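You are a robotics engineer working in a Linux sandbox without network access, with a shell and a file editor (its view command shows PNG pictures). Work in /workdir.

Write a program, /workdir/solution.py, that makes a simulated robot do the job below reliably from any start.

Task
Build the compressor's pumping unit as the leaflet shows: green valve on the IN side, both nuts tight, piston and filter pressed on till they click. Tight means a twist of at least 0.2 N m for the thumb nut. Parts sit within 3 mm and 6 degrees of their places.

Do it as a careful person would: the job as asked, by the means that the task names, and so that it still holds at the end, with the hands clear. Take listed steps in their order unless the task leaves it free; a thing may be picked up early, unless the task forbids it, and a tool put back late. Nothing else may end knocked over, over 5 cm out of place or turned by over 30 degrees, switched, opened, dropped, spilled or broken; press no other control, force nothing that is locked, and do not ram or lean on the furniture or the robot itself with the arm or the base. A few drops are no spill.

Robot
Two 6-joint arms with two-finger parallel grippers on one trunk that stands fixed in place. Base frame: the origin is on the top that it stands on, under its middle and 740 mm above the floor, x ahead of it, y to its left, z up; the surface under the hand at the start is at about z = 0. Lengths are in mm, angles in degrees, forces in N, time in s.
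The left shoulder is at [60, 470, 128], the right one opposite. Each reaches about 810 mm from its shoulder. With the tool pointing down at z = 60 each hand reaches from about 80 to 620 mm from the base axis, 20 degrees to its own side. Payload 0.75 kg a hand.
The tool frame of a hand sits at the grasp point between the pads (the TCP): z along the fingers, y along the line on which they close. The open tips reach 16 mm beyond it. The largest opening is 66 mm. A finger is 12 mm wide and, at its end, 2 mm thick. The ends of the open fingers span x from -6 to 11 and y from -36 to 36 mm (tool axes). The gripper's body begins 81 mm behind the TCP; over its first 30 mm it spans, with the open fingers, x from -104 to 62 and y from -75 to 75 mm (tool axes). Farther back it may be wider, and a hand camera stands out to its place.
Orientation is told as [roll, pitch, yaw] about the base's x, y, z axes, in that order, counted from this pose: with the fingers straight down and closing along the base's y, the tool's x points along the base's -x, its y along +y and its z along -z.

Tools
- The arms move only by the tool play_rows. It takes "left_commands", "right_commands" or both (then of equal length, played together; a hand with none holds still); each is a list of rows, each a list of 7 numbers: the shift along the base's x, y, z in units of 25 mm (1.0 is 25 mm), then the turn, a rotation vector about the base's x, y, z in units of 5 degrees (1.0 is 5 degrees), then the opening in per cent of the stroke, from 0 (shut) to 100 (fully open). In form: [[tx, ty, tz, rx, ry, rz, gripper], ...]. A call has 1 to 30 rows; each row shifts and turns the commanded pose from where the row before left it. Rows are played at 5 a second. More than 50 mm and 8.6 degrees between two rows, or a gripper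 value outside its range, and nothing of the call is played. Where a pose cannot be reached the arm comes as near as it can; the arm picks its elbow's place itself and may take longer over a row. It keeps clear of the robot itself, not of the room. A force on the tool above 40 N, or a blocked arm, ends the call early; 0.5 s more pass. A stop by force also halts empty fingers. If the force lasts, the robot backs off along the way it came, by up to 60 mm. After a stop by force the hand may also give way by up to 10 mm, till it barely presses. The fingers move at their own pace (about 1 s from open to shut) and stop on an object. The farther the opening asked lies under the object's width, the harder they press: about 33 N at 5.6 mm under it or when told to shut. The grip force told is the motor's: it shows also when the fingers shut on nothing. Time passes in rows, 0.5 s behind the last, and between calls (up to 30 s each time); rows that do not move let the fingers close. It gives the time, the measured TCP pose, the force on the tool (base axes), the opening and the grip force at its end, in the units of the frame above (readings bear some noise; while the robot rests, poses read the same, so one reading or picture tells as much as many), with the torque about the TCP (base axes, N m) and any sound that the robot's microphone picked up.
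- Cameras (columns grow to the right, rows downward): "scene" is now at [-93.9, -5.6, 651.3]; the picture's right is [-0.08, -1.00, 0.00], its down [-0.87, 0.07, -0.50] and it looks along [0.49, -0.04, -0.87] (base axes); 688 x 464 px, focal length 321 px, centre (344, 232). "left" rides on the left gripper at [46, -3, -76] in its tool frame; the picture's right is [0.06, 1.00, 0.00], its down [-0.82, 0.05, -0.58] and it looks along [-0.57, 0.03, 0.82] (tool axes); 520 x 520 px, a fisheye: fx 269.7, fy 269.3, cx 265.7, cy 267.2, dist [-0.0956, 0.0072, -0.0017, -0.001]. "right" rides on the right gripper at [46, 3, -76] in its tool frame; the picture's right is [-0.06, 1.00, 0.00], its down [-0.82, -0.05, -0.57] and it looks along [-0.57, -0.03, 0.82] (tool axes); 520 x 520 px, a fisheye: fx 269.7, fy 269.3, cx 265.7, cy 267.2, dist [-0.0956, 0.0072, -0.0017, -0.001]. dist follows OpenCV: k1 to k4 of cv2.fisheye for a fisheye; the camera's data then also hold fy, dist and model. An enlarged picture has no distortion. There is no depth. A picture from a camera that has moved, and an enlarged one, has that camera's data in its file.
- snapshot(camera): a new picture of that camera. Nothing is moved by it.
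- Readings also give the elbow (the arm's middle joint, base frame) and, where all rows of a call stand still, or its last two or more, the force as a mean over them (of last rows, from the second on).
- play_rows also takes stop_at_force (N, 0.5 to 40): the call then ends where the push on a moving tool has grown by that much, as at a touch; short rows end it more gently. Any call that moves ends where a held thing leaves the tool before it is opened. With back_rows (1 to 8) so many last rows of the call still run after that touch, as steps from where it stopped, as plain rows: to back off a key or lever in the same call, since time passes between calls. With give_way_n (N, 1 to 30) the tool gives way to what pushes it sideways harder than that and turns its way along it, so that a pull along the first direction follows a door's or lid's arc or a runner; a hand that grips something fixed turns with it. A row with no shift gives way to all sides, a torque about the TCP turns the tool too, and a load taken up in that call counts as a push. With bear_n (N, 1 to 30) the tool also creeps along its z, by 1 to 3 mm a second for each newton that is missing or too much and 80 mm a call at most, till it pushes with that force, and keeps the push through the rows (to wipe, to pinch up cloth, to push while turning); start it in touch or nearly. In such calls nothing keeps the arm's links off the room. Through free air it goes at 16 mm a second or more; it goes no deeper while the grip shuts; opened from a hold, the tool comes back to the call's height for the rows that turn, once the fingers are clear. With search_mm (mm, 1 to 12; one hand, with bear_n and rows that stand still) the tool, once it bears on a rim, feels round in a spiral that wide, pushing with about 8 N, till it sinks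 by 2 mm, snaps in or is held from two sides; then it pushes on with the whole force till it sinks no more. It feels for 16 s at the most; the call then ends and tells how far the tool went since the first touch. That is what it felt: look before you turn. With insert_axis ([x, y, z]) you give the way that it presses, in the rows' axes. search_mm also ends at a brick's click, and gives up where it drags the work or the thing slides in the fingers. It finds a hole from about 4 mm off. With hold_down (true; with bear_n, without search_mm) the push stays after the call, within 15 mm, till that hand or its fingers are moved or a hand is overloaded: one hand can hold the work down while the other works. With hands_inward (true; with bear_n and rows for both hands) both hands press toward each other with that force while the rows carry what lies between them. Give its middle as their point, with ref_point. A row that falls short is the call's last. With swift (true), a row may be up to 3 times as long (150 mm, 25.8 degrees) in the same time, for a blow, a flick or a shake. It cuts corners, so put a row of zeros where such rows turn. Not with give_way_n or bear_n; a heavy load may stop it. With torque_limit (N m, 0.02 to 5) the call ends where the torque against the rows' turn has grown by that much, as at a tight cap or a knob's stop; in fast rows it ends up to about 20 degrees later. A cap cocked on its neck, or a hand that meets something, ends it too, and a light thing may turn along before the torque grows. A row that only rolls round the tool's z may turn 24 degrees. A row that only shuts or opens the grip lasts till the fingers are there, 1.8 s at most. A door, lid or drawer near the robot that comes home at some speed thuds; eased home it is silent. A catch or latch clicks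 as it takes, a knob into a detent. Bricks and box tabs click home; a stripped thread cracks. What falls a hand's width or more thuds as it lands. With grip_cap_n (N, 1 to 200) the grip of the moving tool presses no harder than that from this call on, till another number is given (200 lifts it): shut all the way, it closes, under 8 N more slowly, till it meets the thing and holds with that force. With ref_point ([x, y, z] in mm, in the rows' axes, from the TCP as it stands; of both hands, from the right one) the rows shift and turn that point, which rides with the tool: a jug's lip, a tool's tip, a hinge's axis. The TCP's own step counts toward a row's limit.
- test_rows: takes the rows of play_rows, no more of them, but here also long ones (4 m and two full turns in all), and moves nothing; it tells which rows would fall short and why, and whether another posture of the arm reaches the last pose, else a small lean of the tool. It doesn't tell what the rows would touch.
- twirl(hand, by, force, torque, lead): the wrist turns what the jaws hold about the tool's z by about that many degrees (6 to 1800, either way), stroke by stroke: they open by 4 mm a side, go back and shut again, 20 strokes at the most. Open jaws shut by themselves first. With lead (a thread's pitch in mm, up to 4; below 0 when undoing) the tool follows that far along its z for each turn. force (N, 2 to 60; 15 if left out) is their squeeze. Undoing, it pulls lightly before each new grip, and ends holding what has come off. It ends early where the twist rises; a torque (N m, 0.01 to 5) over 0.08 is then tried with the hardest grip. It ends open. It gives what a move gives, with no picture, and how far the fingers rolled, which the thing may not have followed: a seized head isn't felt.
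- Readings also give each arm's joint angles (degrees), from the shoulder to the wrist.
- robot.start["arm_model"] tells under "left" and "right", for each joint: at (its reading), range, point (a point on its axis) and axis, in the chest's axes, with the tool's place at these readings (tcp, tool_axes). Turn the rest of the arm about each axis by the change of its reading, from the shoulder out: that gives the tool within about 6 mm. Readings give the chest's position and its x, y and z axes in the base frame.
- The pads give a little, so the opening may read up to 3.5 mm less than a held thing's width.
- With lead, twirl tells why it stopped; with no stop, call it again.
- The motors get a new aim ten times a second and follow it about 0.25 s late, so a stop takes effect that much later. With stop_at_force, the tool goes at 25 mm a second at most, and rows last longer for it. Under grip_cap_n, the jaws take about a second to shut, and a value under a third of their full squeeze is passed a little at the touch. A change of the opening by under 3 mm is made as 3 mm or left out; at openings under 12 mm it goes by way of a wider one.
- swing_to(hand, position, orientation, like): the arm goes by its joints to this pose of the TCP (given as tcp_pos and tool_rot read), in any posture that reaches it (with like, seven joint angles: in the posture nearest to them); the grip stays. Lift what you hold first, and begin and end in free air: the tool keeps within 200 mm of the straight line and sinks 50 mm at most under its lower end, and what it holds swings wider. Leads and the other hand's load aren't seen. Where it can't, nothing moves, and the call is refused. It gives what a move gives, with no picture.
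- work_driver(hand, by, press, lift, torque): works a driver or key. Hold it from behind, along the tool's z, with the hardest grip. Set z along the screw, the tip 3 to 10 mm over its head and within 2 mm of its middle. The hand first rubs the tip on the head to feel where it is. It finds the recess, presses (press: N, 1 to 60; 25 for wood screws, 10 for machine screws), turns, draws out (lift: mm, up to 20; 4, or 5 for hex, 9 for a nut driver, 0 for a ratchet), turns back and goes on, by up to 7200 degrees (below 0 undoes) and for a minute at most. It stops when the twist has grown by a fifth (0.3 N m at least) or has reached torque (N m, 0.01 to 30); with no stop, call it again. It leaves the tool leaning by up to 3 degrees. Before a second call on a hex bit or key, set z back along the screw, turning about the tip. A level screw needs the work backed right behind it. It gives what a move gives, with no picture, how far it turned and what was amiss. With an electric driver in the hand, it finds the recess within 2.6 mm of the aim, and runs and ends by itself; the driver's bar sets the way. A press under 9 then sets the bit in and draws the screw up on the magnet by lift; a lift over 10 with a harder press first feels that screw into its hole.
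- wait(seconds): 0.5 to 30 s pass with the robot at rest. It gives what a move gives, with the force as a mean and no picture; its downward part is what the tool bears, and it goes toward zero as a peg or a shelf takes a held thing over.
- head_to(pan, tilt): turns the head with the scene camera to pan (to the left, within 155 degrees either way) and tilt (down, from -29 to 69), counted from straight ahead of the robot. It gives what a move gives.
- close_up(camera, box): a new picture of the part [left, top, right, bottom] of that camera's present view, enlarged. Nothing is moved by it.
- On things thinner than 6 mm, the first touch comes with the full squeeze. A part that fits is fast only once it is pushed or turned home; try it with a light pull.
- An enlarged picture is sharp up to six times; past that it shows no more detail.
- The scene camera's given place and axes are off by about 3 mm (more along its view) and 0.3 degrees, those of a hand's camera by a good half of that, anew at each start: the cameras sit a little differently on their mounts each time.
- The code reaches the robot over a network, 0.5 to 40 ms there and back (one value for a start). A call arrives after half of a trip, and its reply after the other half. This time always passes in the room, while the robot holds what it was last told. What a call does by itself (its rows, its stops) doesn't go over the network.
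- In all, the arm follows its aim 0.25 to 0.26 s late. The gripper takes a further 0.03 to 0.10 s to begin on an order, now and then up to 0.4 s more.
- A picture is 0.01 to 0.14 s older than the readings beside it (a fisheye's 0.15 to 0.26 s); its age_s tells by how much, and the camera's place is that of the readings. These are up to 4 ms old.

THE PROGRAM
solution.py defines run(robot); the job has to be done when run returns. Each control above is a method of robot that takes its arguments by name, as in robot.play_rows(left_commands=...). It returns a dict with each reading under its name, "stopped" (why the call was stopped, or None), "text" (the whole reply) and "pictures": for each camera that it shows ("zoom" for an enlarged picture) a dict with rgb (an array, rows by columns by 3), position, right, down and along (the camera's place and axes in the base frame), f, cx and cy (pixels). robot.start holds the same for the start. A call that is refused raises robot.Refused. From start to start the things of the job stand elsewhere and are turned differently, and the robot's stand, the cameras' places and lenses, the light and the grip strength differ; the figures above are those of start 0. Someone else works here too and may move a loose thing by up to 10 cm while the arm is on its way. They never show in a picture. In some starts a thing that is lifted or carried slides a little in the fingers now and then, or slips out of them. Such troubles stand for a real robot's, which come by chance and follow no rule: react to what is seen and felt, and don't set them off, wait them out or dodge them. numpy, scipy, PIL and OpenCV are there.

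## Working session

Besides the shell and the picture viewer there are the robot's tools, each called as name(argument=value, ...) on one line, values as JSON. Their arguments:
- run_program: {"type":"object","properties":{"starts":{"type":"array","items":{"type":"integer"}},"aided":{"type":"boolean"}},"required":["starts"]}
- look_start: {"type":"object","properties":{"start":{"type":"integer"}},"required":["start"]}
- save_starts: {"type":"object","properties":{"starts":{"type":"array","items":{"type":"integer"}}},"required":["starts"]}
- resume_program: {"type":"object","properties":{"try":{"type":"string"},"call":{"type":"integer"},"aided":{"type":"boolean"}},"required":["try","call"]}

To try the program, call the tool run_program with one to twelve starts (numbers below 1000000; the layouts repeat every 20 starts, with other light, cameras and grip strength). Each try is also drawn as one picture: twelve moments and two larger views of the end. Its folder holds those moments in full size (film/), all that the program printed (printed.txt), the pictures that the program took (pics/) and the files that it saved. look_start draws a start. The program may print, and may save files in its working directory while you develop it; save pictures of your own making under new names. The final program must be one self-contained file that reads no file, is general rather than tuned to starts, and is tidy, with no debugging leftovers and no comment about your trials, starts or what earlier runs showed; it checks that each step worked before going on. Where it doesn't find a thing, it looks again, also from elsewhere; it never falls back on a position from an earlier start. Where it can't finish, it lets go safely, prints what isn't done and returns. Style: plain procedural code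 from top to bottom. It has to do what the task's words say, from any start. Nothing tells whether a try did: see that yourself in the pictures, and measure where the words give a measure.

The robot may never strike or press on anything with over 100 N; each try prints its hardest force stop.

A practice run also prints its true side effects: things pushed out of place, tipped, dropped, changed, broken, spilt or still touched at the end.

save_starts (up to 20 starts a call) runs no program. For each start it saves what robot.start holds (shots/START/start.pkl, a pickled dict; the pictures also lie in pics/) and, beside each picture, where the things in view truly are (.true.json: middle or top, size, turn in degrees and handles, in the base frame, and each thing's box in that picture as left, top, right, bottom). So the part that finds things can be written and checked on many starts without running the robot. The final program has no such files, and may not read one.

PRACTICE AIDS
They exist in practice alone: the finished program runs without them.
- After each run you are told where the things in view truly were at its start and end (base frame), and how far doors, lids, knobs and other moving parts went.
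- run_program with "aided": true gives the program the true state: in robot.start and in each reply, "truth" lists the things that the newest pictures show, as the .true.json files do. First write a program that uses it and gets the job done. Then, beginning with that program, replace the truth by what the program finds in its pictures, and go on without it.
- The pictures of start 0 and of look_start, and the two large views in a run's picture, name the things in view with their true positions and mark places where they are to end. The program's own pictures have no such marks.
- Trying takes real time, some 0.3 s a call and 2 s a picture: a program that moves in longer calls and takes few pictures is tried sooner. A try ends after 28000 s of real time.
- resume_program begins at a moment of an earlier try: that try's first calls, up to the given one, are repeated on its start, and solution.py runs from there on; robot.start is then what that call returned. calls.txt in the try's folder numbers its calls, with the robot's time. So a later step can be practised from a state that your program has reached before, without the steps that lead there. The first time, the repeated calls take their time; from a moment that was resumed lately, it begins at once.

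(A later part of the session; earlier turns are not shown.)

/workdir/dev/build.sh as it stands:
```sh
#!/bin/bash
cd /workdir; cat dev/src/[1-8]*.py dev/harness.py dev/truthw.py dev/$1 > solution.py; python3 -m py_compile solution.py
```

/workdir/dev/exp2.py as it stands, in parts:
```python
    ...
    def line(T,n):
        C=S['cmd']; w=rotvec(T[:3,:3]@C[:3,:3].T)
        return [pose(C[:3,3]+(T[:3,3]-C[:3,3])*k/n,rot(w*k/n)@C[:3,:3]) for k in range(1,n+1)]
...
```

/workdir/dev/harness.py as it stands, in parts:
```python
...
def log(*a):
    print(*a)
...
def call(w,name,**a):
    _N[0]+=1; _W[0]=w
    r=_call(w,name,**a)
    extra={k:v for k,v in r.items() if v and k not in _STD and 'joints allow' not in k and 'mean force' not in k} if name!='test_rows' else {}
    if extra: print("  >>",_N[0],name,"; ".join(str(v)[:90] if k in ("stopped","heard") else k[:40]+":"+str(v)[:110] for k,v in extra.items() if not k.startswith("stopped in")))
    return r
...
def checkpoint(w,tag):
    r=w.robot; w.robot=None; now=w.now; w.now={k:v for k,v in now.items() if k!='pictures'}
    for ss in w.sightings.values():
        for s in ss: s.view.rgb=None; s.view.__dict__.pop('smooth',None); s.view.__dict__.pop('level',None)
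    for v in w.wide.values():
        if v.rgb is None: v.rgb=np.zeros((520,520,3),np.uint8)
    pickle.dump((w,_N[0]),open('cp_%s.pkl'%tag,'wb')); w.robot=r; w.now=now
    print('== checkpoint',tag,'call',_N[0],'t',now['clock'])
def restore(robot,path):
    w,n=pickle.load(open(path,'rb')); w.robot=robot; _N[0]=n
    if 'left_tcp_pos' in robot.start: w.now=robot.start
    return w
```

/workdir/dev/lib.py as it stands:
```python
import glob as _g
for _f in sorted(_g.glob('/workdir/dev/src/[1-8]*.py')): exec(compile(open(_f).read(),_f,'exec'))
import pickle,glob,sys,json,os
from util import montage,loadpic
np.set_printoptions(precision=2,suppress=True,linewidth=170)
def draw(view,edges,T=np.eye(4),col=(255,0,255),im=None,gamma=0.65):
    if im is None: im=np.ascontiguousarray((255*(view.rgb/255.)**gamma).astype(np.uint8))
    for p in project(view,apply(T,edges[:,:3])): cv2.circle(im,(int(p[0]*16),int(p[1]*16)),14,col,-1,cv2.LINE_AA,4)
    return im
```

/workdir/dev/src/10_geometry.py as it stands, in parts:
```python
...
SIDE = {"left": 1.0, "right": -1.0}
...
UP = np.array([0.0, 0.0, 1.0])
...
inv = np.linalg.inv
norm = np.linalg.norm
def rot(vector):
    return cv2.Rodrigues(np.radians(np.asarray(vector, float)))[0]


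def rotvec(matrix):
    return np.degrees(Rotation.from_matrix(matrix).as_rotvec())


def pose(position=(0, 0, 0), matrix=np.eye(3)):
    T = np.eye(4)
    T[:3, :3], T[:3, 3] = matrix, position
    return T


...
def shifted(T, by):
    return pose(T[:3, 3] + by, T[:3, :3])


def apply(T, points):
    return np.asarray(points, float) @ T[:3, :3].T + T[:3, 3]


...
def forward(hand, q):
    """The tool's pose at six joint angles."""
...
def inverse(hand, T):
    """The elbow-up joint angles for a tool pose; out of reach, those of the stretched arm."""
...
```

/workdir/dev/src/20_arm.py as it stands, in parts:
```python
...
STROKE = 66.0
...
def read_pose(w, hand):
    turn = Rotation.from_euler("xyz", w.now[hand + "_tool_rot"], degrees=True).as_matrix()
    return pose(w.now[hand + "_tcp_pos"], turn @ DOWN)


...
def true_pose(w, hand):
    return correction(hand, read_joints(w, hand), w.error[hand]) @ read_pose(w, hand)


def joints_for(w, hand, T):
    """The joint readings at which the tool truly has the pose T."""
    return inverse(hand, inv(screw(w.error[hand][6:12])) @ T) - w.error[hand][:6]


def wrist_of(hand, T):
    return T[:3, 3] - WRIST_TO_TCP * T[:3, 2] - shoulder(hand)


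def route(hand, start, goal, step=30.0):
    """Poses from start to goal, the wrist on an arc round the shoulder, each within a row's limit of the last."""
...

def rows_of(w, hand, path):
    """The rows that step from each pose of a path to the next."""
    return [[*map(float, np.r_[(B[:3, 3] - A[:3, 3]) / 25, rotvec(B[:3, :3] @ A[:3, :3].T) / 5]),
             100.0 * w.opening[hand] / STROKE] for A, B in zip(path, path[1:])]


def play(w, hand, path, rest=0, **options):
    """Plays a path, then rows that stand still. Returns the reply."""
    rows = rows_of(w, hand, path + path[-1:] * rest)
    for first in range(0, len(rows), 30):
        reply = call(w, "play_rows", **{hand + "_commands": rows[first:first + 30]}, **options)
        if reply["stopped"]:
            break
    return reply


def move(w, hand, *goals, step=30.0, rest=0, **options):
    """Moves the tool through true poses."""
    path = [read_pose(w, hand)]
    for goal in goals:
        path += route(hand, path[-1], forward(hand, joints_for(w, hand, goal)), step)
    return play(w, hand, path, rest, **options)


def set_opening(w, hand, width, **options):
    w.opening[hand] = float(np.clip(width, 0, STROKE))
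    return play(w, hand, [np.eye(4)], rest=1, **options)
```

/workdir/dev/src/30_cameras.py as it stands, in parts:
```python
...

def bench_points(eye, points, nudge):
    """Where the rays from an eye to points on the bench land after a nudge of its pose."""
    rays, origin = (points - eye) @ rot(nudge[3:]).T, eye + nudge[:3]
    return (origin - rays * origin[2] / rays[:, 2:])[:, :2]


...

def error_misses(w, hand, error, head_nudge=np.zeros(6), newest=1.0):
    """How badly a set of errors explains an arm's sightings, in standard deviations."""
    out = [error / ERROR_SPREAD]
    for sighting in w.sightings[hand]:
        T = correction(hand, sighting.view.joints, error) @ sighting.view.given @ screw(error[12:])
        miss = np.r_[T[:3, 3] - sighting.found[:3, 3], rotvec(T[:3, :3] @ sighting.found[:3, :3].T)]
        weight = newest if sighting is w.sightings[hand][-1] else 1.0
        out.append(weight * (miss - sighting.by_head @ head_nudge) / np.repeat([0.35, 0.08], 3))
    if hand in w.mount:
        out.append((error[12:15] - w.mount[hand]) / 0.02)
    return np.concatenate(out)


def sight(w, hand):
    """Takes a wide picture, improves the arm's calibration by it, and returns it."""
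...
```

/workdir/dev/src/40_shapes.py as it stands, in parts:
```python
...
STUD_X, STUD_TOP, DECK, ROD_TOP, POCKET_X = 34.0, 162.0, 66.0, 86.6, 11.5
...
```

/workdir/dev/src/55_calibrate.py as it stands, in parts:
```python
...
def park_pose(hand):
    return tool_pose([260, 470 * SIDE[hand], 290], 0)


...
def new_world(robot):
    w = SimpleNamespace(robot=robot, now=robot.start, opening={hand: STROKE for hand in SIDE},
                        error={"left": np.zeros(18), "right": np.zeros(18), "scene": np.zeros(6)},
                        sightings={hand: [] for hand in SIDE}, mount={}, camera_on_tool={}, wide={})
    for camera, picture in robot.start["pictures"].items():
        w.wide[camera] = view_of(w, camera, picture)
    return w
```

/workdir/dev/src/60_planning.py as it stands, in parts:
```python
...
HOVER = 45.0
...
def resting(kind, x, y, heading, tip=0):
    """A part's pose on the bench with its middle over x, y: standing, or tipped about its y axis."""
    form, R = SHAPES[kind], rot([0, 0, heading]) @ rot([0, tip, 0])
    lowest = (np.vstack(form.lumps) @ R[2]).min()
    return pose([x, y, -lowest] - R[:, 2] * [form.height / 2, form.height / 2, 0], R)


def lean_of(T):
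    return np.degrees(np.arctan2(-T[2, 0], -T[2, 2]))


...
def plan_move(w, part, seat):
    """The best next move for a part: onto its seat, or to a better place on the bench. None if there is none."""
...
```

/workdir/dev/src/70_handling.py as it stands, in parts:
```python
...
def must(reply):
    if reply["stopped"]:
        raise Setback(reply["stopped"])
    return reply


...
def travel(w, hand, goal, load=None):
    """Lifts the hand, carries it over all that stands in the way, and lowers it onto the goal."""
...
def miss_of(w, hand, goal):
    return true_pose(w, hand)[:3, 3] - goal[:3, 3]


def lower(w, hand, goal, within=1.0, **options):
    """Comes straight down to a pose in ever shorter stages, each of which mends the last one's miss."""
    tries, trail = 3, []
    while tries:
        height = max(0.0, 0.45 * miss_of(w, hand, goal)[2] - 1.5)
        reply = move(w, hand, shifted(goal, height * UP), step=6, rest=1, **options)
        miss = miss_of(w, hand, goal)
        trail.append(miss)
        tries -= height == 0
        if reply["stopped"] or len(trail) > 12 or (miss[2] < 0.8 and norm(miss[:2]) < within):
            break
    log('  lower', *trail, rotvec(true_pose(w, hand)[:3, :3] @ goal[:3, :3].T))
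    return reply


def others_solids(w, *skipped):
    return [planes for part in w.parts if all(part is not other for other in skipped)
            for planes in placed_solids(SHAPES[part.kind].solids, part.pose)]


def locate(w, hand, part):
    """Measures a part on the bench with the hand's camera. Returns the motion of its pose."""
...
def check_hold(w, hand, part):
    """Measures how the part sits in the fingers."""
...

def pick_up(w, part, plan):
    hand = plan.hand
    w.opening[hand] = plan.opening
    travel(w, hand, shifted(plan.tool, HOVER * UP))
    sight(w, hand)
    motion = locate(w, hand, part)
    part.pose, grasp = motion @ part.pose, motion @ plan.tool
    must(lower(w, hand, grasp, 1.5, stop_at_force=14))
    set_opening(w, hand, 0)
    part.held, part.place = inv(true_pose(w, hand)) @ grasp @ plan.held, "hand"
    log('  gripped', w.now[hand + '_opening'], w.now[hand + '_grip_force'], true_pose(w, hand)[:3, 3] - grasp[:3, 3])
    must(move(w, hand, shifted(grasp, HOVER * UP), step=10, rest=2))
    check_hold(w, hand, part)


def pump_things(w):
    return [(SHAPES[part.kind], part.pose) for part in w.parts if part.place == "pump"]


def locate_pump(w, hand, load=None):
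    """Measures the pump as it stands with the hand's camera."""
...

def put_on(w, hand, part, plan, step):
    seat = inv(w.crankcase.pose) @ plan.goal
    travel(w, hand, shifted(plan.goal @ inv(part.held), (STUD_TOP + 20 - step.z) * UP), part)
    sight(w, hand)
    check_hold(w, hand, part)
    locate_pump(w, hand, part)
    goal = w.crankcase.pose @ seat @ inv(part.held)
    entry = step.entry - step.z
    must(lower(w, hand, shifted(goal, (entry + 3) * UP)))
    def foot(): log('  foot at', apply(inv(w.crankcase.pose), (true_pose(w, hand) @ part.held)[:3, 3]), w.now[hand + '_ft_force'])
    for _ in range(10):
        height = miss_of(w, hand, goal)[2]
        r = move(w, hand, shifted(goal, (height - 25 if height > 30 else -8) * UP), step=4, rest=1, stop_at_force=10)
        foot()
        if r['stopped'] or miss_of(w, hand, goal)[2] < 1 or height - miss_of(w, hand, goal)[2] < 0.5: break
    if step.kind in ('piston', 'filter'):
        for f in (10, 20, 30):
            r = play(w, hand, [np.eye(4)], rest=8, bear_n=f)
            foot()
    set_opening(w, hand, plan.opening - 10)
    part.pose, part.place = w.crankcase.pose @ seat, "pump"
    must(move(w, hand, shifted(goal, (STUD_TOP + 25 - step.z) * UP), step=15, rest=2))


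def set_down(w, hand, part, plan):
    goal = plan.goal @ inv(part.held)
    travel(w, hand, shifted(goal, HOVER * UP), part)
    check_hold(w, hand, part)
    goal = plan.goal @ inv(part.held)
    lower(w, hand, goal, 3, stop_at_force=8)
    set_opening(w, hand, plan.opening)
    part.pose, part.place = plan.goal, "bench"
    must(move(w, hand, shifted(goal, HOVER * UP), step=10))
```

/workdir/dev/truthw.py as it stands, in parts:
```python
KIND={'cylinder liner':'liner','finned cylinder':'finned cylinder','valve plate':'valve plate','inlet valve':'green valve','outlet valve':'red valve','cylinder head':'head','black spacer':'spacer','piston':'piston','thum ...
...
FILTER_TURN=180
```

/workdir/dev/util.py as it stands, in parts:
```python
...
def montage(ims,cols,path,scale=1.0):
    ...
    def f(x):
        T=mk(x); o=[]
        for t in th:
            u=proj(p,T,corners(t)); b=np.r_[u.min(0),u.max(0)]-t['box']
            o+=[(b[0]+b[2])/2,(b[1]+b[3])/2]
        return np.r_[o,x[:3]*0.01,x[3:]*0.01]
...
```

run_program(starts=[0])

```text
start 0: the program ran to its end; ended at 283 s after 287 calls; force stops 0; side effects: none; picture: runs/019_start0/film.png
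truly, at the start (base frame, mm): cylinder liner middle [447.0, 167.0, 25.0], turned 58.0 degrees; finned cylinder middle [386.0, 326.0, 23.0], turned 18.0 degrees; valve plate middle [451.0, -27.0, 5.0], turned -94.0 degrees; inlet valve middle [116.0, -75.0, 10.0], turned 42.0 degrees; outlet valve middle [219.0, -205.0, 10.0], turned -43.0 degrees; cylinder head middle [205.0, -332.0, 18.0], turned -13.0 degrees; black spacer middle [298.0, -91.0, 4.0], turned -96.0 degrees; black spacer middle [463.0, -229.0, 4.0], turned -155.0 degrees; piston middle [268.0, 235.0, 14.0], turned 77.0 degrees; thumb nut middle [272.0, -201.0, 7.0], turned 159.0 degrees; thumb nut middle [211.0, -28.0, 7.0], turned -103.0 degrees; intake filter middle [203.0, -82.0, 15.0], turned -14.0 degrees; pump crankcase middle [330.0, 30.0, 81.0], turned -90.0 degrees; leaflet middle [626.0, 60.0, 133.0], turned -97.0 degrees
truly, at the end (base frame, mm): cylinder liner middle [447.0, 167.0, 25.0], turned 58.0 degrees; finned cylinder middle [386.0, 326.0, 23.0], turned 18.0 degrees; valve plate middle [451.0, -27.0, 5.0], turned -94.0 degrees; inlet valve middle [116.0, -75.0, 10.0], turned 42.0 degrees; outlet valve middle [219.0, -205.0, 10.0], turned -43.0 degrees; cylinder head middle [205.0, -332.0, 18.0], turned -13.0 degrees; black spacer middle [298.0, -91.0, 4.0], turned -96.0 degrees; black spacer middle [463.0, -229.0, 4.0], turned -155.0 degrees; piston middle [268.0, 235.0, 14.0], turned 77.0 degrees; thumb nut middle [272.0, -201.0, 7.0], turned 159.0 degrees; thumb nut middle [211.0, -28.0, 7.0], turned -103.0 degrees; intake filter middle [203.0, -82.0, 15.0], turned -14.0 degrees; pump crankcase middle [330.0, 30.0, 81.0], turned -90.0 degrees; leaflet middle [626.0,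 60.0, 133.0], turned -97.0 degrees; pressure gauge middle [290.0, 673.0, 43.0], turned -90.0 degrees
  >> 3 play_rows right hand out of reach, approached as f:row 22 (row 22: the arm is stretched; short by 6.0 mm and 0.0 degrees)
```

```bash
cd /workdir/dev; cat > an9.py <<'EOF'
from lib import *
D=pickle.load(open('../runs/019_start0/joint.pkl','rb'))
W,H=330,260
ims=[]
for K in range(4):
    d=[x for x in D if x['k']==K and x['h']==('left' if K==3 else 'right')]; h=d[0]['h']
    c=np.array([inverse(h,x['cmd']) for x in d]); q=np.array([inverse(h,x['T']) for x in d])
    print(K,q[0],d[0]['q'])
    for j in range(6):
        im=np.full((H,W,3),255,np.uint8); cc=c[:,j]-c[:,j].mean(); qq=q[:,j]-q[:,j].mean(); lag=cc-qq
        s=[100,60,100,200,200,200][j]; s=[400,100,120,200,200,200][j]
        P=np.c_[W/2+cc*50,H/2-lag*s].astype(int)
        for a,b in zip(P,P[1:]): cv2.line(im,tuple(a),tuple(b),(180,180,180),1)
        for a,x in zip(P,d): cv2.circle(im,tuple(a),2,[(255,0,0),(0,160,0),(0,0,255)][x['rest']],-1)
        cv2.putText(im,'K%d j%d range %.2f'%(K,j+1,np.ptp(lag)),(3,14),0,.5,(0,0,0),1); ims.append(im)
montage(ims,6,'/tmp/j.png')
EOF
python3 an9.py
```

```text
0 [ 56.99  47.21  16.81  -0.12 116.15  56.64] [ 57.   47.8  15.7   0.  116.8  56.7]
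1 [ 43.77 -12.39 129.02   0.7   63.82  13.86] [ 43.7 -12.4 129.    0.8  63.9  13.7]
2 [ 27.37  15.66  95.03  20.72  62.88 -71.01] [ 27.4  15.7  95.   20.6  62.9 -71. ]
3 [ 47.74  -3.65 120.42   1.03  62.66  -2.33] [ 47.7  -3.6 120.4   1.1  62.7  -2.4]
```

View /tmp/j.png

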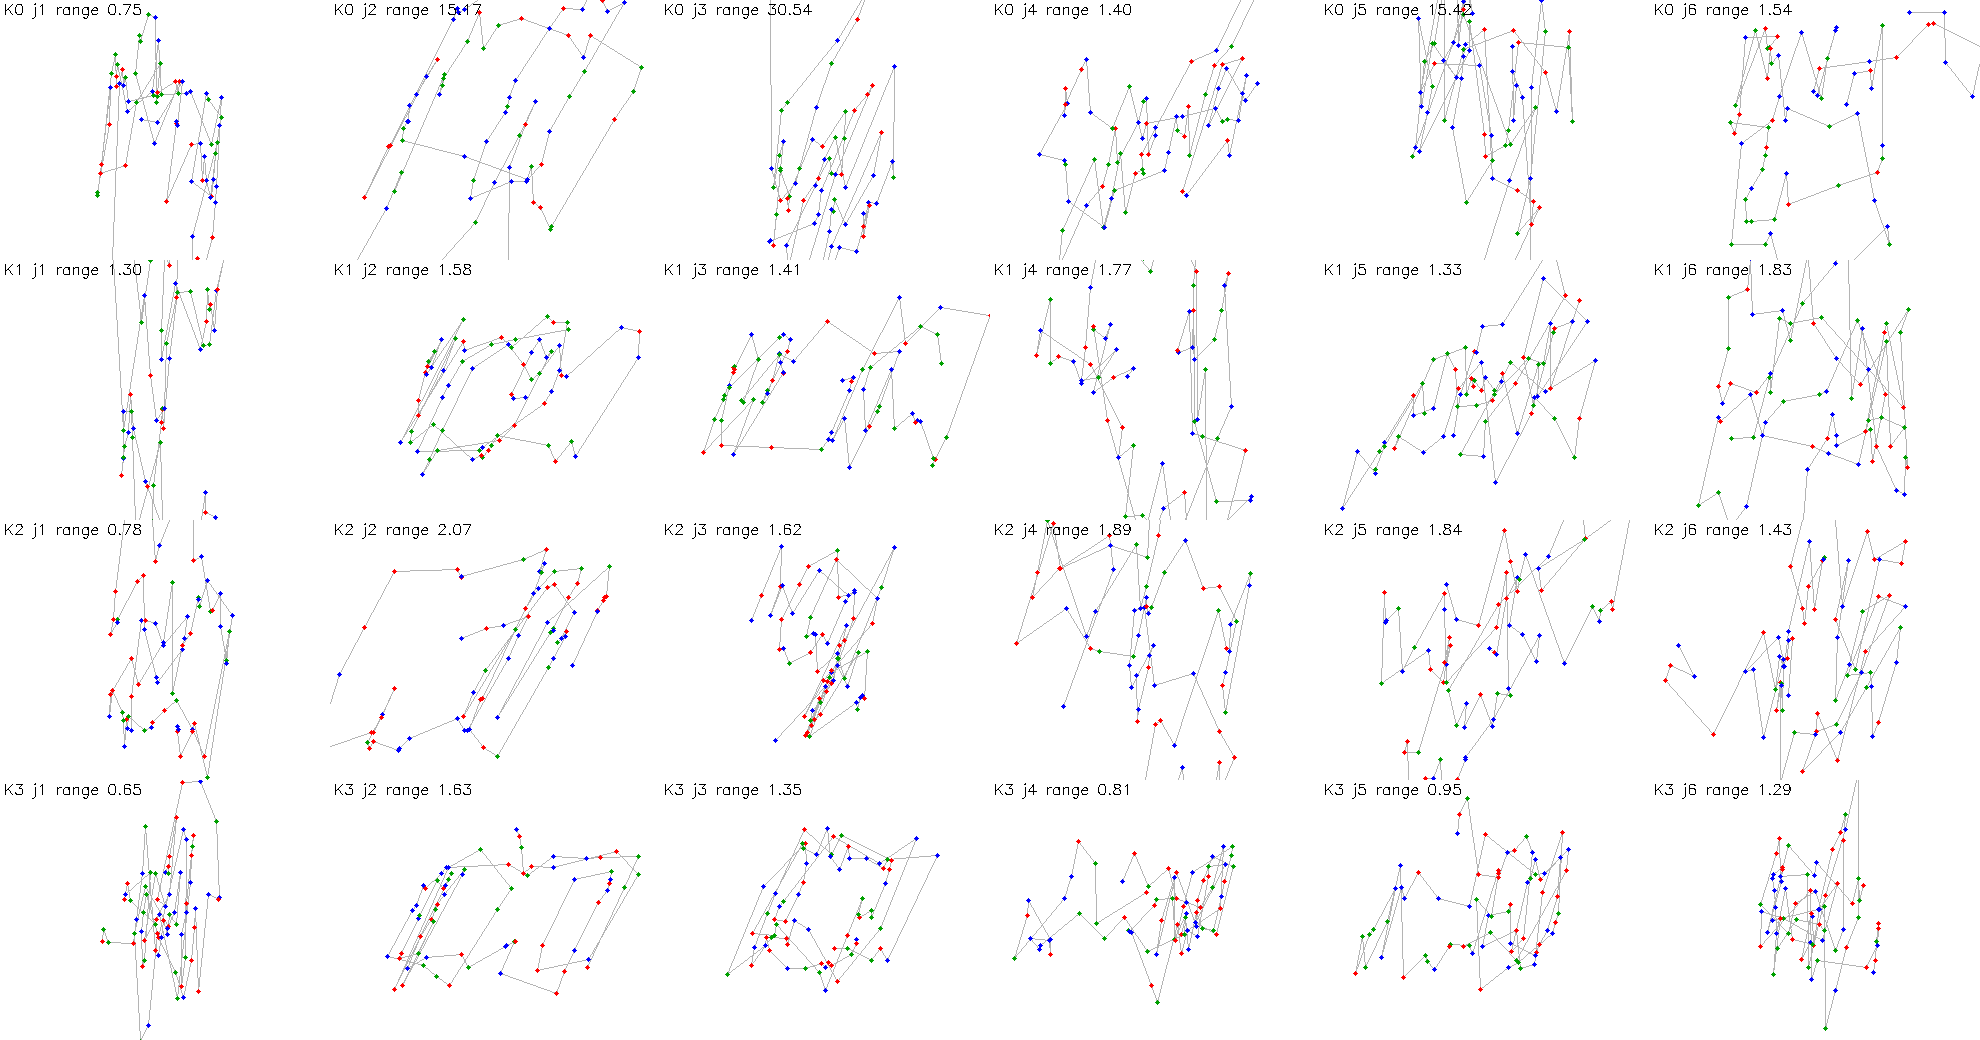

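```bash
cd /workdir/dev; cat > an9b.py <<'EOF'
from lib import *
D=pickle.load(open('../runs/019_start0/joint.pkl','rb'))
def jac(h,q):
    T=forward(h,q); return np.array([np.r_[(U[:3,3]-T[:3,3])/1000,np.radians(rotvec(U[:3,:3]@T[:3,:3].T))]/np.radians(.01) for k in np.eye(6) for U in [forward(h,q+.01*k)]]).T
K=int(sys.argv[1])
d=[x for x in D if x['k']==K and x['h']==('left' if K==3 else 'right')]; h=d[0]['h']
c=np.array([inverse(h,x['cmd']) for x in d]); q=np.array([inverse(h,x['T']) for x in d]); qr=np.array([x['q'] for x in d])
tau=np.array([jac(h,x['q']).T@np.r_[x['F'],x['M']] for x in d])
for i in range(1,36):
    print(d[i]['rest'],' | '.join('%5.2f %5.2f %5.2f %5.2f'%(c[i,j]-c[i-1,j],q[i,j]-q[i-1,j],qr[i,j]-qr[i-1,j],tau[i,j]) for j in (0,1,2,4,5)))
EOF
python3 an9b.py 1
```

```text
2 -0.11 -0.34 -0.20 -0.08 | -0.24 -0.23 -0.20 -0.03 |  0.21  0.18  0.20 -2.10 |  0.14 -0.07 -0.10 -1.32 |  0.11 -0.37 -0.20  0.04
0 -0.20 -0.21 -0.30 -0.05 | -0.04 -0.09 -0.10 -0.12 | -0.04 -0.00  0.00 -1.75 |  0.28  0.06  0.00 -1.12 |  0.40  0.24  0.10 -0.01
2 -0.01 -0.06  0.00  0.08 |  0.40 -0.02  0.00  0.01 | -0.04  0.04  0.00  0.77 |  0.05  0.05  0.10  0.33 |  0.10 -0.02  0.00  0.03
2 -0.16 -0.02  0.00 -0.03 |  0.15  0.01  0.00 -0.18 | -0.36 -0.01  0.00  0.74 |  0.13 -0.00  0.00  0.71 |  0.08  0.18  0.30 -0.01
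2 -0.19 -0.15 -0.20 -0.04 |  0.16  0.34  0.40  0.26 | -0.05  0.00  0.00  1.93 |  0.40  0.39  0.50  0.87 |  0.01  0.06  0.00 -0.03
1 -0.12 -0.23 -0.20  0.12 |  0.10  0.05  0.00  0.56 | -0.14 -0.05 -0.10  0.57 |  1.00  0.59  0.60 -0.20 |  0.67  0.59  0.60  0.04
0 -0.27 -0.10 -0.20 -0.06 | -0.74  0.00  0.00  0.91 | -1.00 -1.01 -0.90  1.12 |  0.24  0.50  0.40 -0.01 |  0.05  0.21  0.10 -0.00
0 -0.09 -0.17 -0.10  0.07 | -0.30 -0.15 -0.10  1.14 | -1.00 -1.02 -1.10  0.90 | -1.00 -0.56 -0.60  0.00 |  0.25 -0.08  0.00  0.01
1 -0.05 -0.35 -0.40  0.18 | -1.25 -1.15 -1.20  1.28 |  0.01 -0.20 -0.20  1.21 | -0.58 -0.39 -0.30  0.05 | -0.56 -0.93 -0.90 -0.02
2 -0.50 -0.27 -0.30 -0.10 | -0.30 -0.06 -0.10  1.12 |  0.15 -0.14 -0.10  1.23 | -0.06  0.12  0.00 -0.01 | -0.62 -0.26 -0.30 -0.00
1 -0.07 -0.31 -0.20  0.32 |  0.14 -0.01  0.00  0.71 |  0.00  0.02  0.00  0.54 | -0.46 -0.47 -0.40  0.04 | -0.13 -0.12  0.00 -0.04
1 -0.02 -0.09 -0.10  0.09 |  0.26 -0.02  0.00 -0.21 |  1.00  0.58  0.60 -2.17 |  1.00  0.54  0.50 -1.42 | -0.72 -0.69 -0.80 -0.03
2 -0.15 -0.15 -0.10 -0.21 |  0.61 -0.01  0.00 -0.49 |  0.09  0.06  0.00 -0.99 |  0.71  0.86  0.90 -0.47 | -0.36 -0.26 -0.20  0.02
2 -0.01  0.11  0.00 -0.02 |  0.71  0.47  0.50 -0.84 |  0.13  0.18  0.20 -1.13 |  1.00  0.85  0.90 -0.31 | -0.37  0.04  0.00 -0.02
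0 -0.04  0.00  0.00  0.08 |  0.29  0.49  0.50 -0.34 | -0.05  0.05  0.00 -0.14 | -0.32 -0.03  0.00  0.35 | -0.33 -0.21 -0.20 -0.00
1  0.05  0.00  0.00  0.14 |  0.16  0.30  0.20  0.26 | -0.40 -0.08  0.00  1.44 | -0.11  0.08  0.00  0.82 | -0.23 -0.42 -0.40  0.01
1  0.01 -0.02  0.00  0.00 |  0.17  0.12  0.20  0.22 | -0.12 -0.02  0.00  1.06 | -0.40 -0.60 -0.60  0.68 | -0.40 -0.33 -0.30 -0.01
2  0.08  0.05  0.10  0.07 |  0.39  0.11  0.10 -0.16 |  0.11  0.03  0.00 -0.07 | -0.38 -0.49 -0.40  0.24 |  0.40 -0.04 -0.10 -0.03
0  0.05 -0.04  0.00 -0.03 |  0.04  0.34  0.40 -0.01 |  0.11  0.01  0.00  0.81 | -0.07  0.01 -0.10  0.65 |  0.04  0.06  0.20  0.00
2  0.05  0.13  0.00 -0.03 |  0.11  0.11  0.00 -0.26 |  0.13 -0.09  0.00  0.16 | -0.72 -0.37 -0.40  0.46 |  0.59  0.46  0.20 -0.01
2  0.24  0.37  0.40 -0.17 |  1.10  0.61  0.60 -0.74 |  0.02  0.11  0.10 -0.68 | -0.28 -0.88 -0.90  0.18 |  0.25  0.45  0.60  0.00
0  0.03  0.05  0.00 -0.25 |  0.37  0.40  0.40 -0.52 |  0.05  0.13  0.10 -0.77 | -0.47 -0.34 -0.30  0.04 |  1.00  1.05  1.00 -0.02
2  0.29  0.38  0.50  0.06 | -0.03  0.24  0.30 -0.72 | -0.00 -0.00  0.00 -0.73 | -0.29 -0.05 -0.10  0.19 |  0.32  0.35  0.40 -0.04
2  0.03  0.25  0.20 -0.14 | -1.25 -0.27 -0.20  0.97 | -1.00 -0.32 -0.40  1.13 | -0.39 -0.32 -0.20  0.33 |  0.59  0.65  0.60 -0.01
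1  0.04 -0.04  0.00 -0.17 | -0.08 -0.23 -0.30  0.39 |  0.40 -0.06  0.00 -0.45 | -0.51 -0.59 -0.70 -0.38 |  0.56 -0.06  0.00 -0.04
0 -0.31 -0.08 -0.20  0.31 | -0.33 -0.13 -0.10  0.92 | -1.00 -0.55 -0.60  0.79 | -0.07 -0.01  0.10 -0.18 |  0.08  0.60  0.50  0.01
1  0.07 -0.14 -0.10 -0.11 | -0.13 -0.29 -0.30  0.92 |  0.23 -0.05  0.00  0.36 |  0.78  0.33  0.30 -0.55 |  0.28  0.19  0.20 -0.01
1  0.01 -0.17 -0.10 -0.03 | -1.02 -1.13 -1.10  0.58 |  0.18  0.02  0.00 -0.76 |  0.64  0.59  0.60 -1.03 | -0.46 -0.51 -0.40  0.06
1  0.01 -0.08  0.00 -0.27 | -0.13 -0.03 -0.10  0.66 |  0.01 -0.02  0.00  0.26 |  0.01  0.25  0.30 -0.45 | -0.26 -0.25 -0.20  0.05
0  0.16  0.00  0.00 -0.18 | -0.06 -0.01  0.00  0.40 |  0.18 -0.01 -0.10 -0.02 |  0.10  0.02  0.00 -0.45 | -0.05  0.00  0.00  0.06
0  0.01 -0.02  0.00 -0.04 | -0.11 -0.04  0.00  0.55 |  0.01 -0.03  0.00 -0.70 |  0.03  0.07  0.00 -0.99 |  0.37 -0.12 -0.10  0.03
1  0.00  0.00 -0.10  0.05 | -0.01  0.00  0.00  0.72 |  0.01  0.00  0.00 -0.18 |  0.03  0.00  0.00 -0.74 |  0.05  0.00  0.00  0.05
0  0.02  0.07  0.00 -0.06 | -0.03 -0.05  0.00  0.51 |  0.01  0.03  0.00 -0.40 |  0.14  0.19  0.30 -0.85 |  0.34  0.76  0.70 -0.03
2  0.13 -0.04  0.00  0.10 | -0.17 -0.13 -0.20 -0.18 |  0.32  0.03  0.10 -1.75 |  0.08  0.01  0.00 -1.04 | -0.71 -0.90 -0.90  0.03
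1  0.16 -0.01  0.00 -0.05 | -0.79 -1.15 -1.20 -0.16 |  0.14  0.35  0.40 -2.00 |  0.17  0.24  0.10 -1.10 | -0.93 -1.20 -1.20  0.04
```

```bash
cd /workdir/dev; cat > an9c.py <<'EOF'
from lib import *
D=pickle.load(open('../runs/019_start0/joint.pkl','rb'))
ims=[]
for K in (1,2,3):
    d=[x for x in D if x['k']==K and x['h']==('left' if K==3 else 'right')]; h=d[0]['h']
    lag=np.array([np.r_[x['T'][:3,3]-x['cmd'][:3,3],rotvec(x['T'][:3,:3]@x['cmd'][:3,:3].T)] for x in d])
    print(K,lag[0],lag[-1])
    for j in range(6):
        im=np.full((240,320,3),255,np.uint8); v=lag[:,j]-lag[:,j].mean()
        P=np.c_[10+np.arange(len(d))*4,120-v*(15 if j<3 else 80)].astype(int)
        for a,b in zip(P,P[1:]): cv2.line(im,tuple(a),tuple(b),(0,0,0),1)
        cv2.putText(im,'K%d %s range %.2f'%(K,'x y z rx ry rz'.split()[j],np.ptp(v)),(3,14),0,.5,(255,0,0),1); ims.append(im)
montage(ims,6,'/tmp/j.png',0.75)
EOF
python3 an9c.py
```

```text
1 [ 26.5  -58.3    9.6    0.14   0.77  -0.4 ] [ 29.35 -59.38  13.51   0.95  -0.09  -0.34]
2 [ 26.6  -59.4    7.1   -0.09   1.6    0.18] [ 23.09 -61.01   0.51  -0.38   2.78   0.13]
3 [-1.8   3.3   6.4  -1.04  0.3   0.4 ] [-4.89  4.83 -1.16  0.36  1.7  -0.17]
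```

View /tmp/j.png

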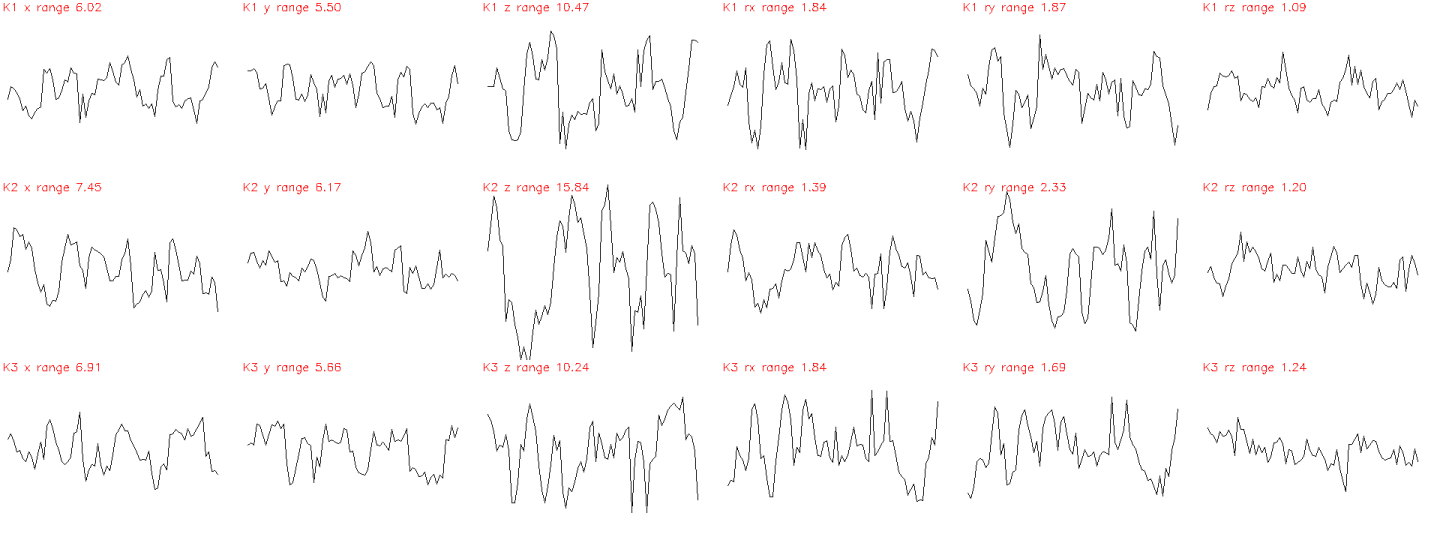

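```bash
cd /workdir/dev; cat > an9d.py <<'EOF'
from lib import *
D=pickle.load(open('../runs/019_start0/joint.pkl','rb'))
ims=[]
for K in (1,2,3):
    d=[x for x in D if x['k']==K and x['h']==('left' if K==3 else 'right')]; h=d[0]['h']
    off=np.mean([x['T'][:3,3]-x['cmd'][:3,3] for x in d],0); offR=np.mean([rotvec(x['T'][:3,:3]@x['cmd'][:3,:3].T) for x in d],0)
    c=np.array([inverse(h,pose(x['cmd'][:3,3]+off,rot(offR)@x['cmd'][:3,:3])) for x in d]); q=np.array([x['q'] for x in d])
    for j in range(6):
        im=np.full((300,640,3),255,np.uint8); m=c[:,j].mean()
        for v,col in ((c[:,j],(255,0,0)),(q[:,j],(0,0,0))):
            P=np.c_[10+np.arange(len(d))*8.8,150-(v-m)*50].astype(int)
            for a,b in zip(P,P[1:]): cv2.line(im,tuple(a),tuple(b),col,1,cv2.LINE_AA); cv2.circle(im,tuple(b),2,col,-1)
        cv2.putText(im,'K%d j%d'%(K,j+1),(3,14),0,.5,(255,0,0),1); ims.append(im)
montage(ims[12:],3,'/tmp/j.png')
EOF
python3 an9d.py
```

```text
(no output)
```

View /tmp/j.png

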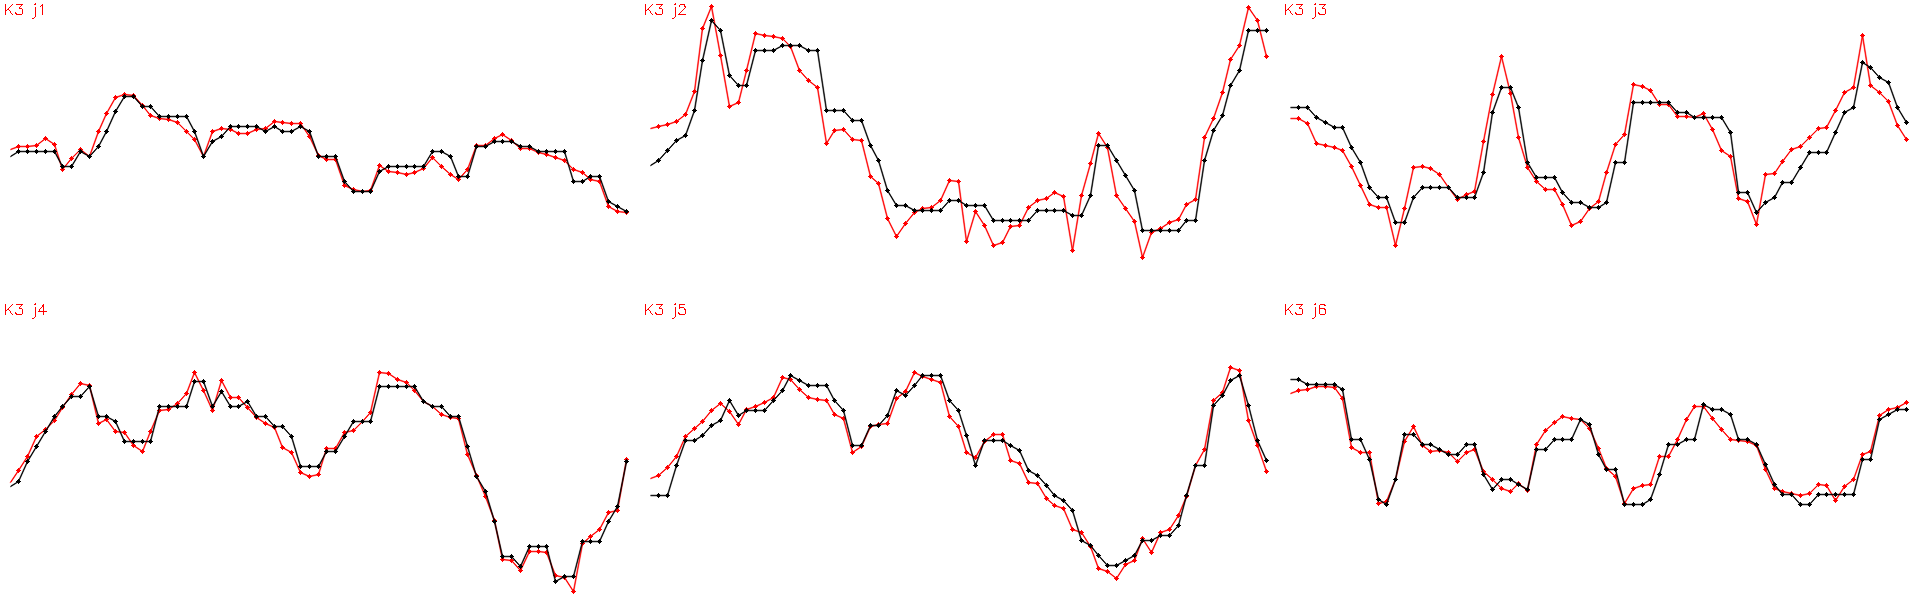

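```bash
cd /workdir/dev; cat > an9e.py <<'EOF'
from lib import *
D=pickle.load(open('../runs/019_start0/joint.pkl','rb'))
for K in (1,2,3):
    d=[x for x in D if x['k']==K and x['h']==('left' if K==3 else 'right')]; h=d[0]['h']
    off=np.mean([x['T'][:3,3]-x['cmd'][:3,3] for x in d],0); offR=np.mean([rotvec(x['T'][:3,:3]@x['cmd'][:3,:3].T) for x in d],0)
    c=np.array([inverse(h,pose(x['cmd'][:3,3]+off,rot(offR)@x['cmd'][:3,:3])) for x in d]); q=np.array([(inverse(h,x['T'])+x['q'])/2 for x in d])
    P=q.copy(); out=[]
    for j in range(6):
        best=None
        for dd in np.arange(0,1.2,.025):
            for o in np.arange(-.4,.4,.05):
                p=np.clip(q[:-1,j],c[1:,j]+o-dd,c[1:,j]+o+dd); e=np.std(p-q[1:,j])
                if best is None or e<best[0]: best=(e,dd,o,p)
        P[1:,j]=best[3]; r=best[3]-q[1:,j]; dc=abs(np.diff(c[:,j]))
        out.append('d%.2f e%.2f(naive %.2f) ac%.1f'%(best[1],best[0],np.std(np.diff(c[:,j])-np.diff(q[:,j])),np.corrcoef(r[1:],r[:-1])[0,1]))
    print(K,' | '.join(out))
    E=np.array([forward(h,a)[:3,3]-forward(h,b)[:3,3] for a,b in zip(P[1:],q[1:])]); N=np.array([forward(h,q[i]+c[i+1]-c[i])[:3,3]-forward(h,q[i+1])[:3,3] for i in range(len(q)-1)])
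    rest=np.array([x['rest'] for x in d[1:]])
    print('   model',E.std(0),'naive',N.std(0),[E[rest==k].std(0) for k in range(3)]); print(np.corrcoef((P-q)[1:].T).round(1)[[0,1,2,4]])
EOF
python3 an9e.py
```

```text
1 d0.18 e0.09(naive 0.13) ac-0.1 | d0.53 e0.12(naive 0.35) ac0.1 | d0.40 e0.10(naive 0.28) ac-0.1 | d0.12 e0.12(naive 0.21) ac-0.2 | d0.20 e0.11(naive 0.20) ac0.0 | d0.18 e0.17(naive 0.23) ac0.0
   model [0.54 0.42 0.6 ] naive [1.23 1.3  2.17] [array([0.41, 0.4 , 0.56]), array([0.4 , 0.43, 0.51]), array([0.71, 0.44, 0.7 ])]
[[ 1.   0.2 -0.  -0.6  0.3  0.6]
 [ 0.2  1.  -0.3 -0.2  0.3  0.2]
 [-0.  -0.3  1.   0.1 -0.3 -0.2]
 [ 0.3  0.3 -0.3 -0.2  1.   0. ]]
2 d0.15 e0.07(naive 0.11) ac0.3 | d0.73 e0.09(naive 0.34) ac0.3 | d0.45 e0.13(naive 0.30) ac0.2 | d0.12 e0.13(naive 0.20) ac0.1 | d0.25 e0.16(naive 0.23) ac0.1 | d0.18 e0.17(naive 0.24) ac0.2
   model [0.61 0.47 0.66] naive [1.46 1.1  2.93] [array([0.57, 0.44, 0.68]), array([0.5 , 0.42, 0.52]), array([0.69, 0.51, 0.69])]
[[ 1.  -0.2  0.2 -0.5 -0.1  0.5]
 [-0.2  1.  -0.5  0.2  0.2 -0.2]
 [ 0.2 -0.5  1.   0.  -0.6 -0.1]
 [-0.1  0.2 -0.6 -0.2  1.   0.2]]
3 d0.12 e0.10(naive 0.12) ac0.2 | d0.53 e0.09(naive 0.34) ac-0.0 | d0.43 e0.11(naive 0.27) ac-0.0 | d0.10 e0.12(naive 0.17) ac0.2 | d0.20 e0.13(naive 0.19) ac-0.1 | d0.15 e0.16(naive 0.21) ac0.1
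   model [0.53 0.49 0.56] naive [1.23 1.25 2.15] [array([0.58, 0.47, 0.56]), array([0.49, 0.49, 0.44]), array([0.5 , 0.5 , 0.64])]
[[ 1.  -0.1  0.1 -0.6 -0.1  0.5]
 [-0.1  1.  -0.3  0.1  0.3 -0.1]
 [ 0.1 -0.3  1.   0.1 -0.4  0.1]
 [-0.1  0.3 -0.4 -0.1  1.  -0.2]]
```

```bash
cd /workdir/dev; python3 - <<'EOF'
import re
s=open('src/20_arm.py').read()
a=s.index('def rows_of'); 
s=s[:a]+'''def rows_of(w, hand, path):
    """The rows that step from each pose of a path to the next."""
    return [[*map(float, np.r_[(B[:3, 3] - A[:3, 3]) / 25, rotvec(B[:3, :3] @ A[:3, :3].T) / 5]),
             100.0 * w.opening[hand] / STROKE] for A, B in zip(path, path[1:])]


def play(w, hand, rows, **options):
    """Plays any number of rows, halving those that are too long. Returns the last reply."""
    halves = [int(max(norm(row[:3]) / 1.95, norm(row[3:6]) / 1.7)) + 1 for row in rows]
    rows = [[value / n for value in row[:6]] + row[6:] for row, n in zip(rows, halves) for _ in range(n)]
    for first in range(0, len(rows), 30):
        reply = call(w, "play_rows", **{hand + "_commands": rows[first:first + 30]}, **options)
        if reply["stopped"]:
            break
    return reply


def stand_still(w, hand, rows, **options):
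    return play(w, hand, rows_of(w, hand, [np.eye(4)] * (rows + 1)), **options)


def friction_lag(hand, q):
    """How far each moving joint trails its command."""
    return np.array([0.15, 0.06 + norm(wrist_of(hand, forward(hand, q))[:2]) / 645, 0.42, 0.12, 0.22, 0.17])


def move(w, hand, *goals, step=30.0, rest=1, **options):
    """Moves the tool through true poses. Each joint's command leads by its lag, the way that it turns."""
    poses = [read_pose(w, hand)]
    for goal in goals:
        poses += route(hand, poses[-1], forward(hand, joints_for(w, hand, goal)), step)
    path, before = [], inverse(hand, poses[0])
    for T in poses:
        q = inverse(hand, T)
        w.turning[hand], before = np.clip(w.turning[hand] + (q - before) / 0.08, -1, 1), q
        path.append(forward(hand, q + w.turning[hand] * friction_lag(hand, q)) @ inv(forward(hand, q)) @ T)
    return play(w, hand, rows_of(w, hand, path + path[-1:] * rest), **options)


def nudge(w, hand, shift, **options):
    """Shifts the command, whatever the tool leans on."""
    return move(w, hand, shifted(true_pose(w, hand), shift), **options)


def set_opening(w, hand, width, **options):
    w.opening[hand] = float(np.clip(width, 0, STROKE))
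    return stand_still(w, hand, 1, **options)


'''
open('src/20_arm.py','w').write(s)
s=open('src/55_calibrate.py').read()
s=s.replace('''sightings={hand: [] for hand in SIDE}, mount={},''','''turning={hand: np.zeros(6) for hand in SIDE},
                        sightings={hand: [] for hand in SIDE}, mount={},''')
open('src/55_calibrate.py','w').write(s)
s=open('src/30_cameras.py').read()
s=s.replace('def bench_points(eye, points, nudge)','def bench_points(eye, points, tweak)').replace('after a nudge of its pose','after a tweak of its pose').replace('rot(nudge[3:]).T, eye + nudge[:3]','rot(tweak[3:]).T, eye + tweak[:3]')
s=s.replace('nudged','tweaked').replace('head_nudge','head_tweak').replace('nudge','tweak')
open('src/30_cameras.py','w').write(s)
s=open('src/70_handling.py').read()
a=s.index('def lower'); b=s.index('def others_solids')
s=s[:a]+'''def settle(w, hand, goal, within):
    """Comes down to a pose in free air, in stages, each of which mends the last one's miss."""
    trail = []  #D
    if miss_of(w, hand, goal)[2] > 16:
        must(move(w, hand, shifted(goal, 8 * UP), step=10))
        trail.append(miss_of(w, hand, goal))  #D
    for _ in range(4):
        must(move(w, hand, goal, step=5))
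        miss = miss_of(w, hand, goal)
        trail.append(miss)  #D
        if norm(miss * [1, 1, 0.7]) < within:
            break
    log('  settle', *trail, rotvec(true_pose(w, hand)[:3, :3] @ goal[:3, :3].T))  #D


def sink(w, hand, depth):
    """Goes straight down by so much, or till something holds the tool up. Returns the depth that is left."""
    floor, owed = true_pose(w, hand)[2, 3] - depth, 0.0
    for stage in [8.0] + [16.0] * 8:
        before = true_pose(w, hand)[2, 3]
        stage = min(stage, before - floor + 1.5)
        reply = nudge(w, hand, -stage * UP, step=5)
        after = true_pose(w, hand)[2, 3]
        owed = owed / 2 + stage - (before - after)
        log('   sink', round(stage, 1), round(before - after, 1), w.now[hand + '_ft_force'])  #D
        if reply["stopped"] or after - floor < 0.7 or owed > 4:
            break
    return after - floor


'''+s[b:]
a=s.index('def pick_up'); b=s.index('def pump_things')
s=s[:a]+'''def pick_up(w, part, plan):
    hand = plan.hand
    w.opening[hand] = plan.opening
    travel(w, hand, shifted(plan.tool, HOVER * UP))
    sight(w, hand)
    motion = locate(w, hand, part)
    part.pose, grasp = motion @ part.pose, motion @ plan.tool
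    settle(w, hand, grasp, 1.6)
    set_opening(w, hand, 0)
    part.held, part.place = inv(true_pose(w, hand)) @ grasp @ plan.held, "hand"
    log('  gripped', w.now[hand + '_opening'], w.now[hand + '_grip_force'], true_pose(w, hand)[:3, 3] - grasp[:3, 3])  #D
    must(move(w, hand, shifted(grasp, HOVER * UP), step=10, rest=2))
    check_hold(w, hand, part)


'''+s[b:]
a=s.index('def put_on'); b=s.index('def set_down')
s=s[:a]+'''def put_on(w, hand, part, plan, step):
    seat = inv(w.crankcase.pose) @ plan.goal
    travel(w, hand, shifted(plan.goal @ inv(part.held), (STUD_TOP + 20 - step.z) * UP), part)
    sight(w, hand)
    check_hold(w, hand, part)
    locate_pump(w, hand, part)
    goal = w.crankcase.pose @ seat @ inv(part.held)
    settle(w, hand, shifted(goal, (step.entry - step.z + 3) * UP), 1.0)
    def foot(): log('  foot at', apply(inv(w.crankcase.pose), (true_pose(w, hand) @ part.held)[:3, 3]), w.now[hand + '_ft_force'], w.now[hand + '_ft_torque'])
    sink(w, hand, miss_of(w, hand, goal)[2]); foot()
    if step.kind == 'nut': return
    if step.kind in ('piston', 'filter'):
        for f in (12, 16, 20, 24):
            r = stand_still(w, hand, 8, bear_n=f, insert_axis=[0, 0, -1])
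            foot()
            if r.get('heard'): break
    set_opening(w, hand, plan.opening - 10)
    part.pose, part.place = w.crankcase.pose @ seat, "pump"
    must(move(w, hand, shifted(goal, (STUD_TOP + 25 - step.z) * UP), step=15, rest=2))


'''+s[b:]
s=s.replace('lower(w, hand, goal, 3, stop_at_force=8)','settle(w, hand, shifted(goal, 4 * UP), 3)\n    sink(w, hand, miss_of(w, hand, goal)[2])')
open('src/70_handling.py','w').write(s)
s=open('harness.py').read()
s=s.replace("    if 'left_tcp_pos' in robot.start: w.now","    if not hasattr(w,'turning'): w.turning={h:np.zeros(6) for h in SIDE}\n    if 'left_tcp_pos' in robot.start: w.now")
open('harness.py','w').write(s)
EOF
grep -n "play(" src/*.py
cat > exp10.py <<'EOF'
STEPS=[SimpleNamespace(kind=k,x=x,z=z,entry=e) for k,x,z,e in [('piston',0,70,ROD_TOP),('liner',0,62,100),('finned cylinder',0,66,STUD_TOP),('valve plate',0,112,STUD_TOP),('green valve',-11.5,116,122),('red valve',11.5,116,122),('head',0,122,STUD_TOP),('spacer',-34,146,STUD_TOP),('spacer',34,146,STUD_TOP),('nut',-34,154,STUD_TOP),('nut',34,154,STUD_TOP),('filter',0,146,158)]]
def from_truth(w,part):
    t=call(w,'snapshot',camera='scene')['truth']
    c=[x for x in t if KIND.get(x['name'])==part.kind and x['centre'][2]<40]
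    if c:
        x=min(c,key=lambda x:norm(np.array(x['centre'][:2])-part.pose[:2,3])); lying=45<x['tilt']<135
        part.pose=resting(part.kind,*x['centre'][:2],x['yaw']+(FILTER_TURN if lying else 0),90 if lying else 0)
    part.place='bench'
def run(robot):
    w=restore(robot,'/workdir/runs/017_start0/cp_cal.pkl')
    for i,step in enumerate(STEPS[:10]):
        part=[p for p in w.parts if p.kind==step.kind and p.place=='bench'][0]
        while part.place!='pump':
            plan=plan_move(w,part,w.crankcase.pose@pose([step.x,0,step.z]))
            print(step.kind,plan.hand,lean_of(plan.tool),plan.final)
            if w.busy not in (None,plan.hand): travel(w,w.busy,park_pose(w.busy))
            w.busy=plan.hand
            try: pick_up(w,part,plan)
            except Setback as e:
                print(e); set_opening(w,plan.hand,66); travel(w,w.busy,park_pose(w.busy)); from_truth(w,part); continue
            put_on(w,plan.hand,part,plan,step) if plan.final else set_down(w,plan.hand,part,plan)
            if step.kind=='nut' and plan.final: break
        w.part=part; w.plan=plan
        checkpoint(w,str(i))
EOF
./build.sh exp10.py
```

```text
src/20_arm.py:68:def play(w, hand, rows, **options):
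src/20_arm.py:80:    return play(w, hand, rows_of(w, hand, [np.eye(4)] * (rows + 1)), **options)
src/20_arm.py:98:    return play(w, hand, rows_of(w, hand, path + path[-1:] * rest), **options)
```

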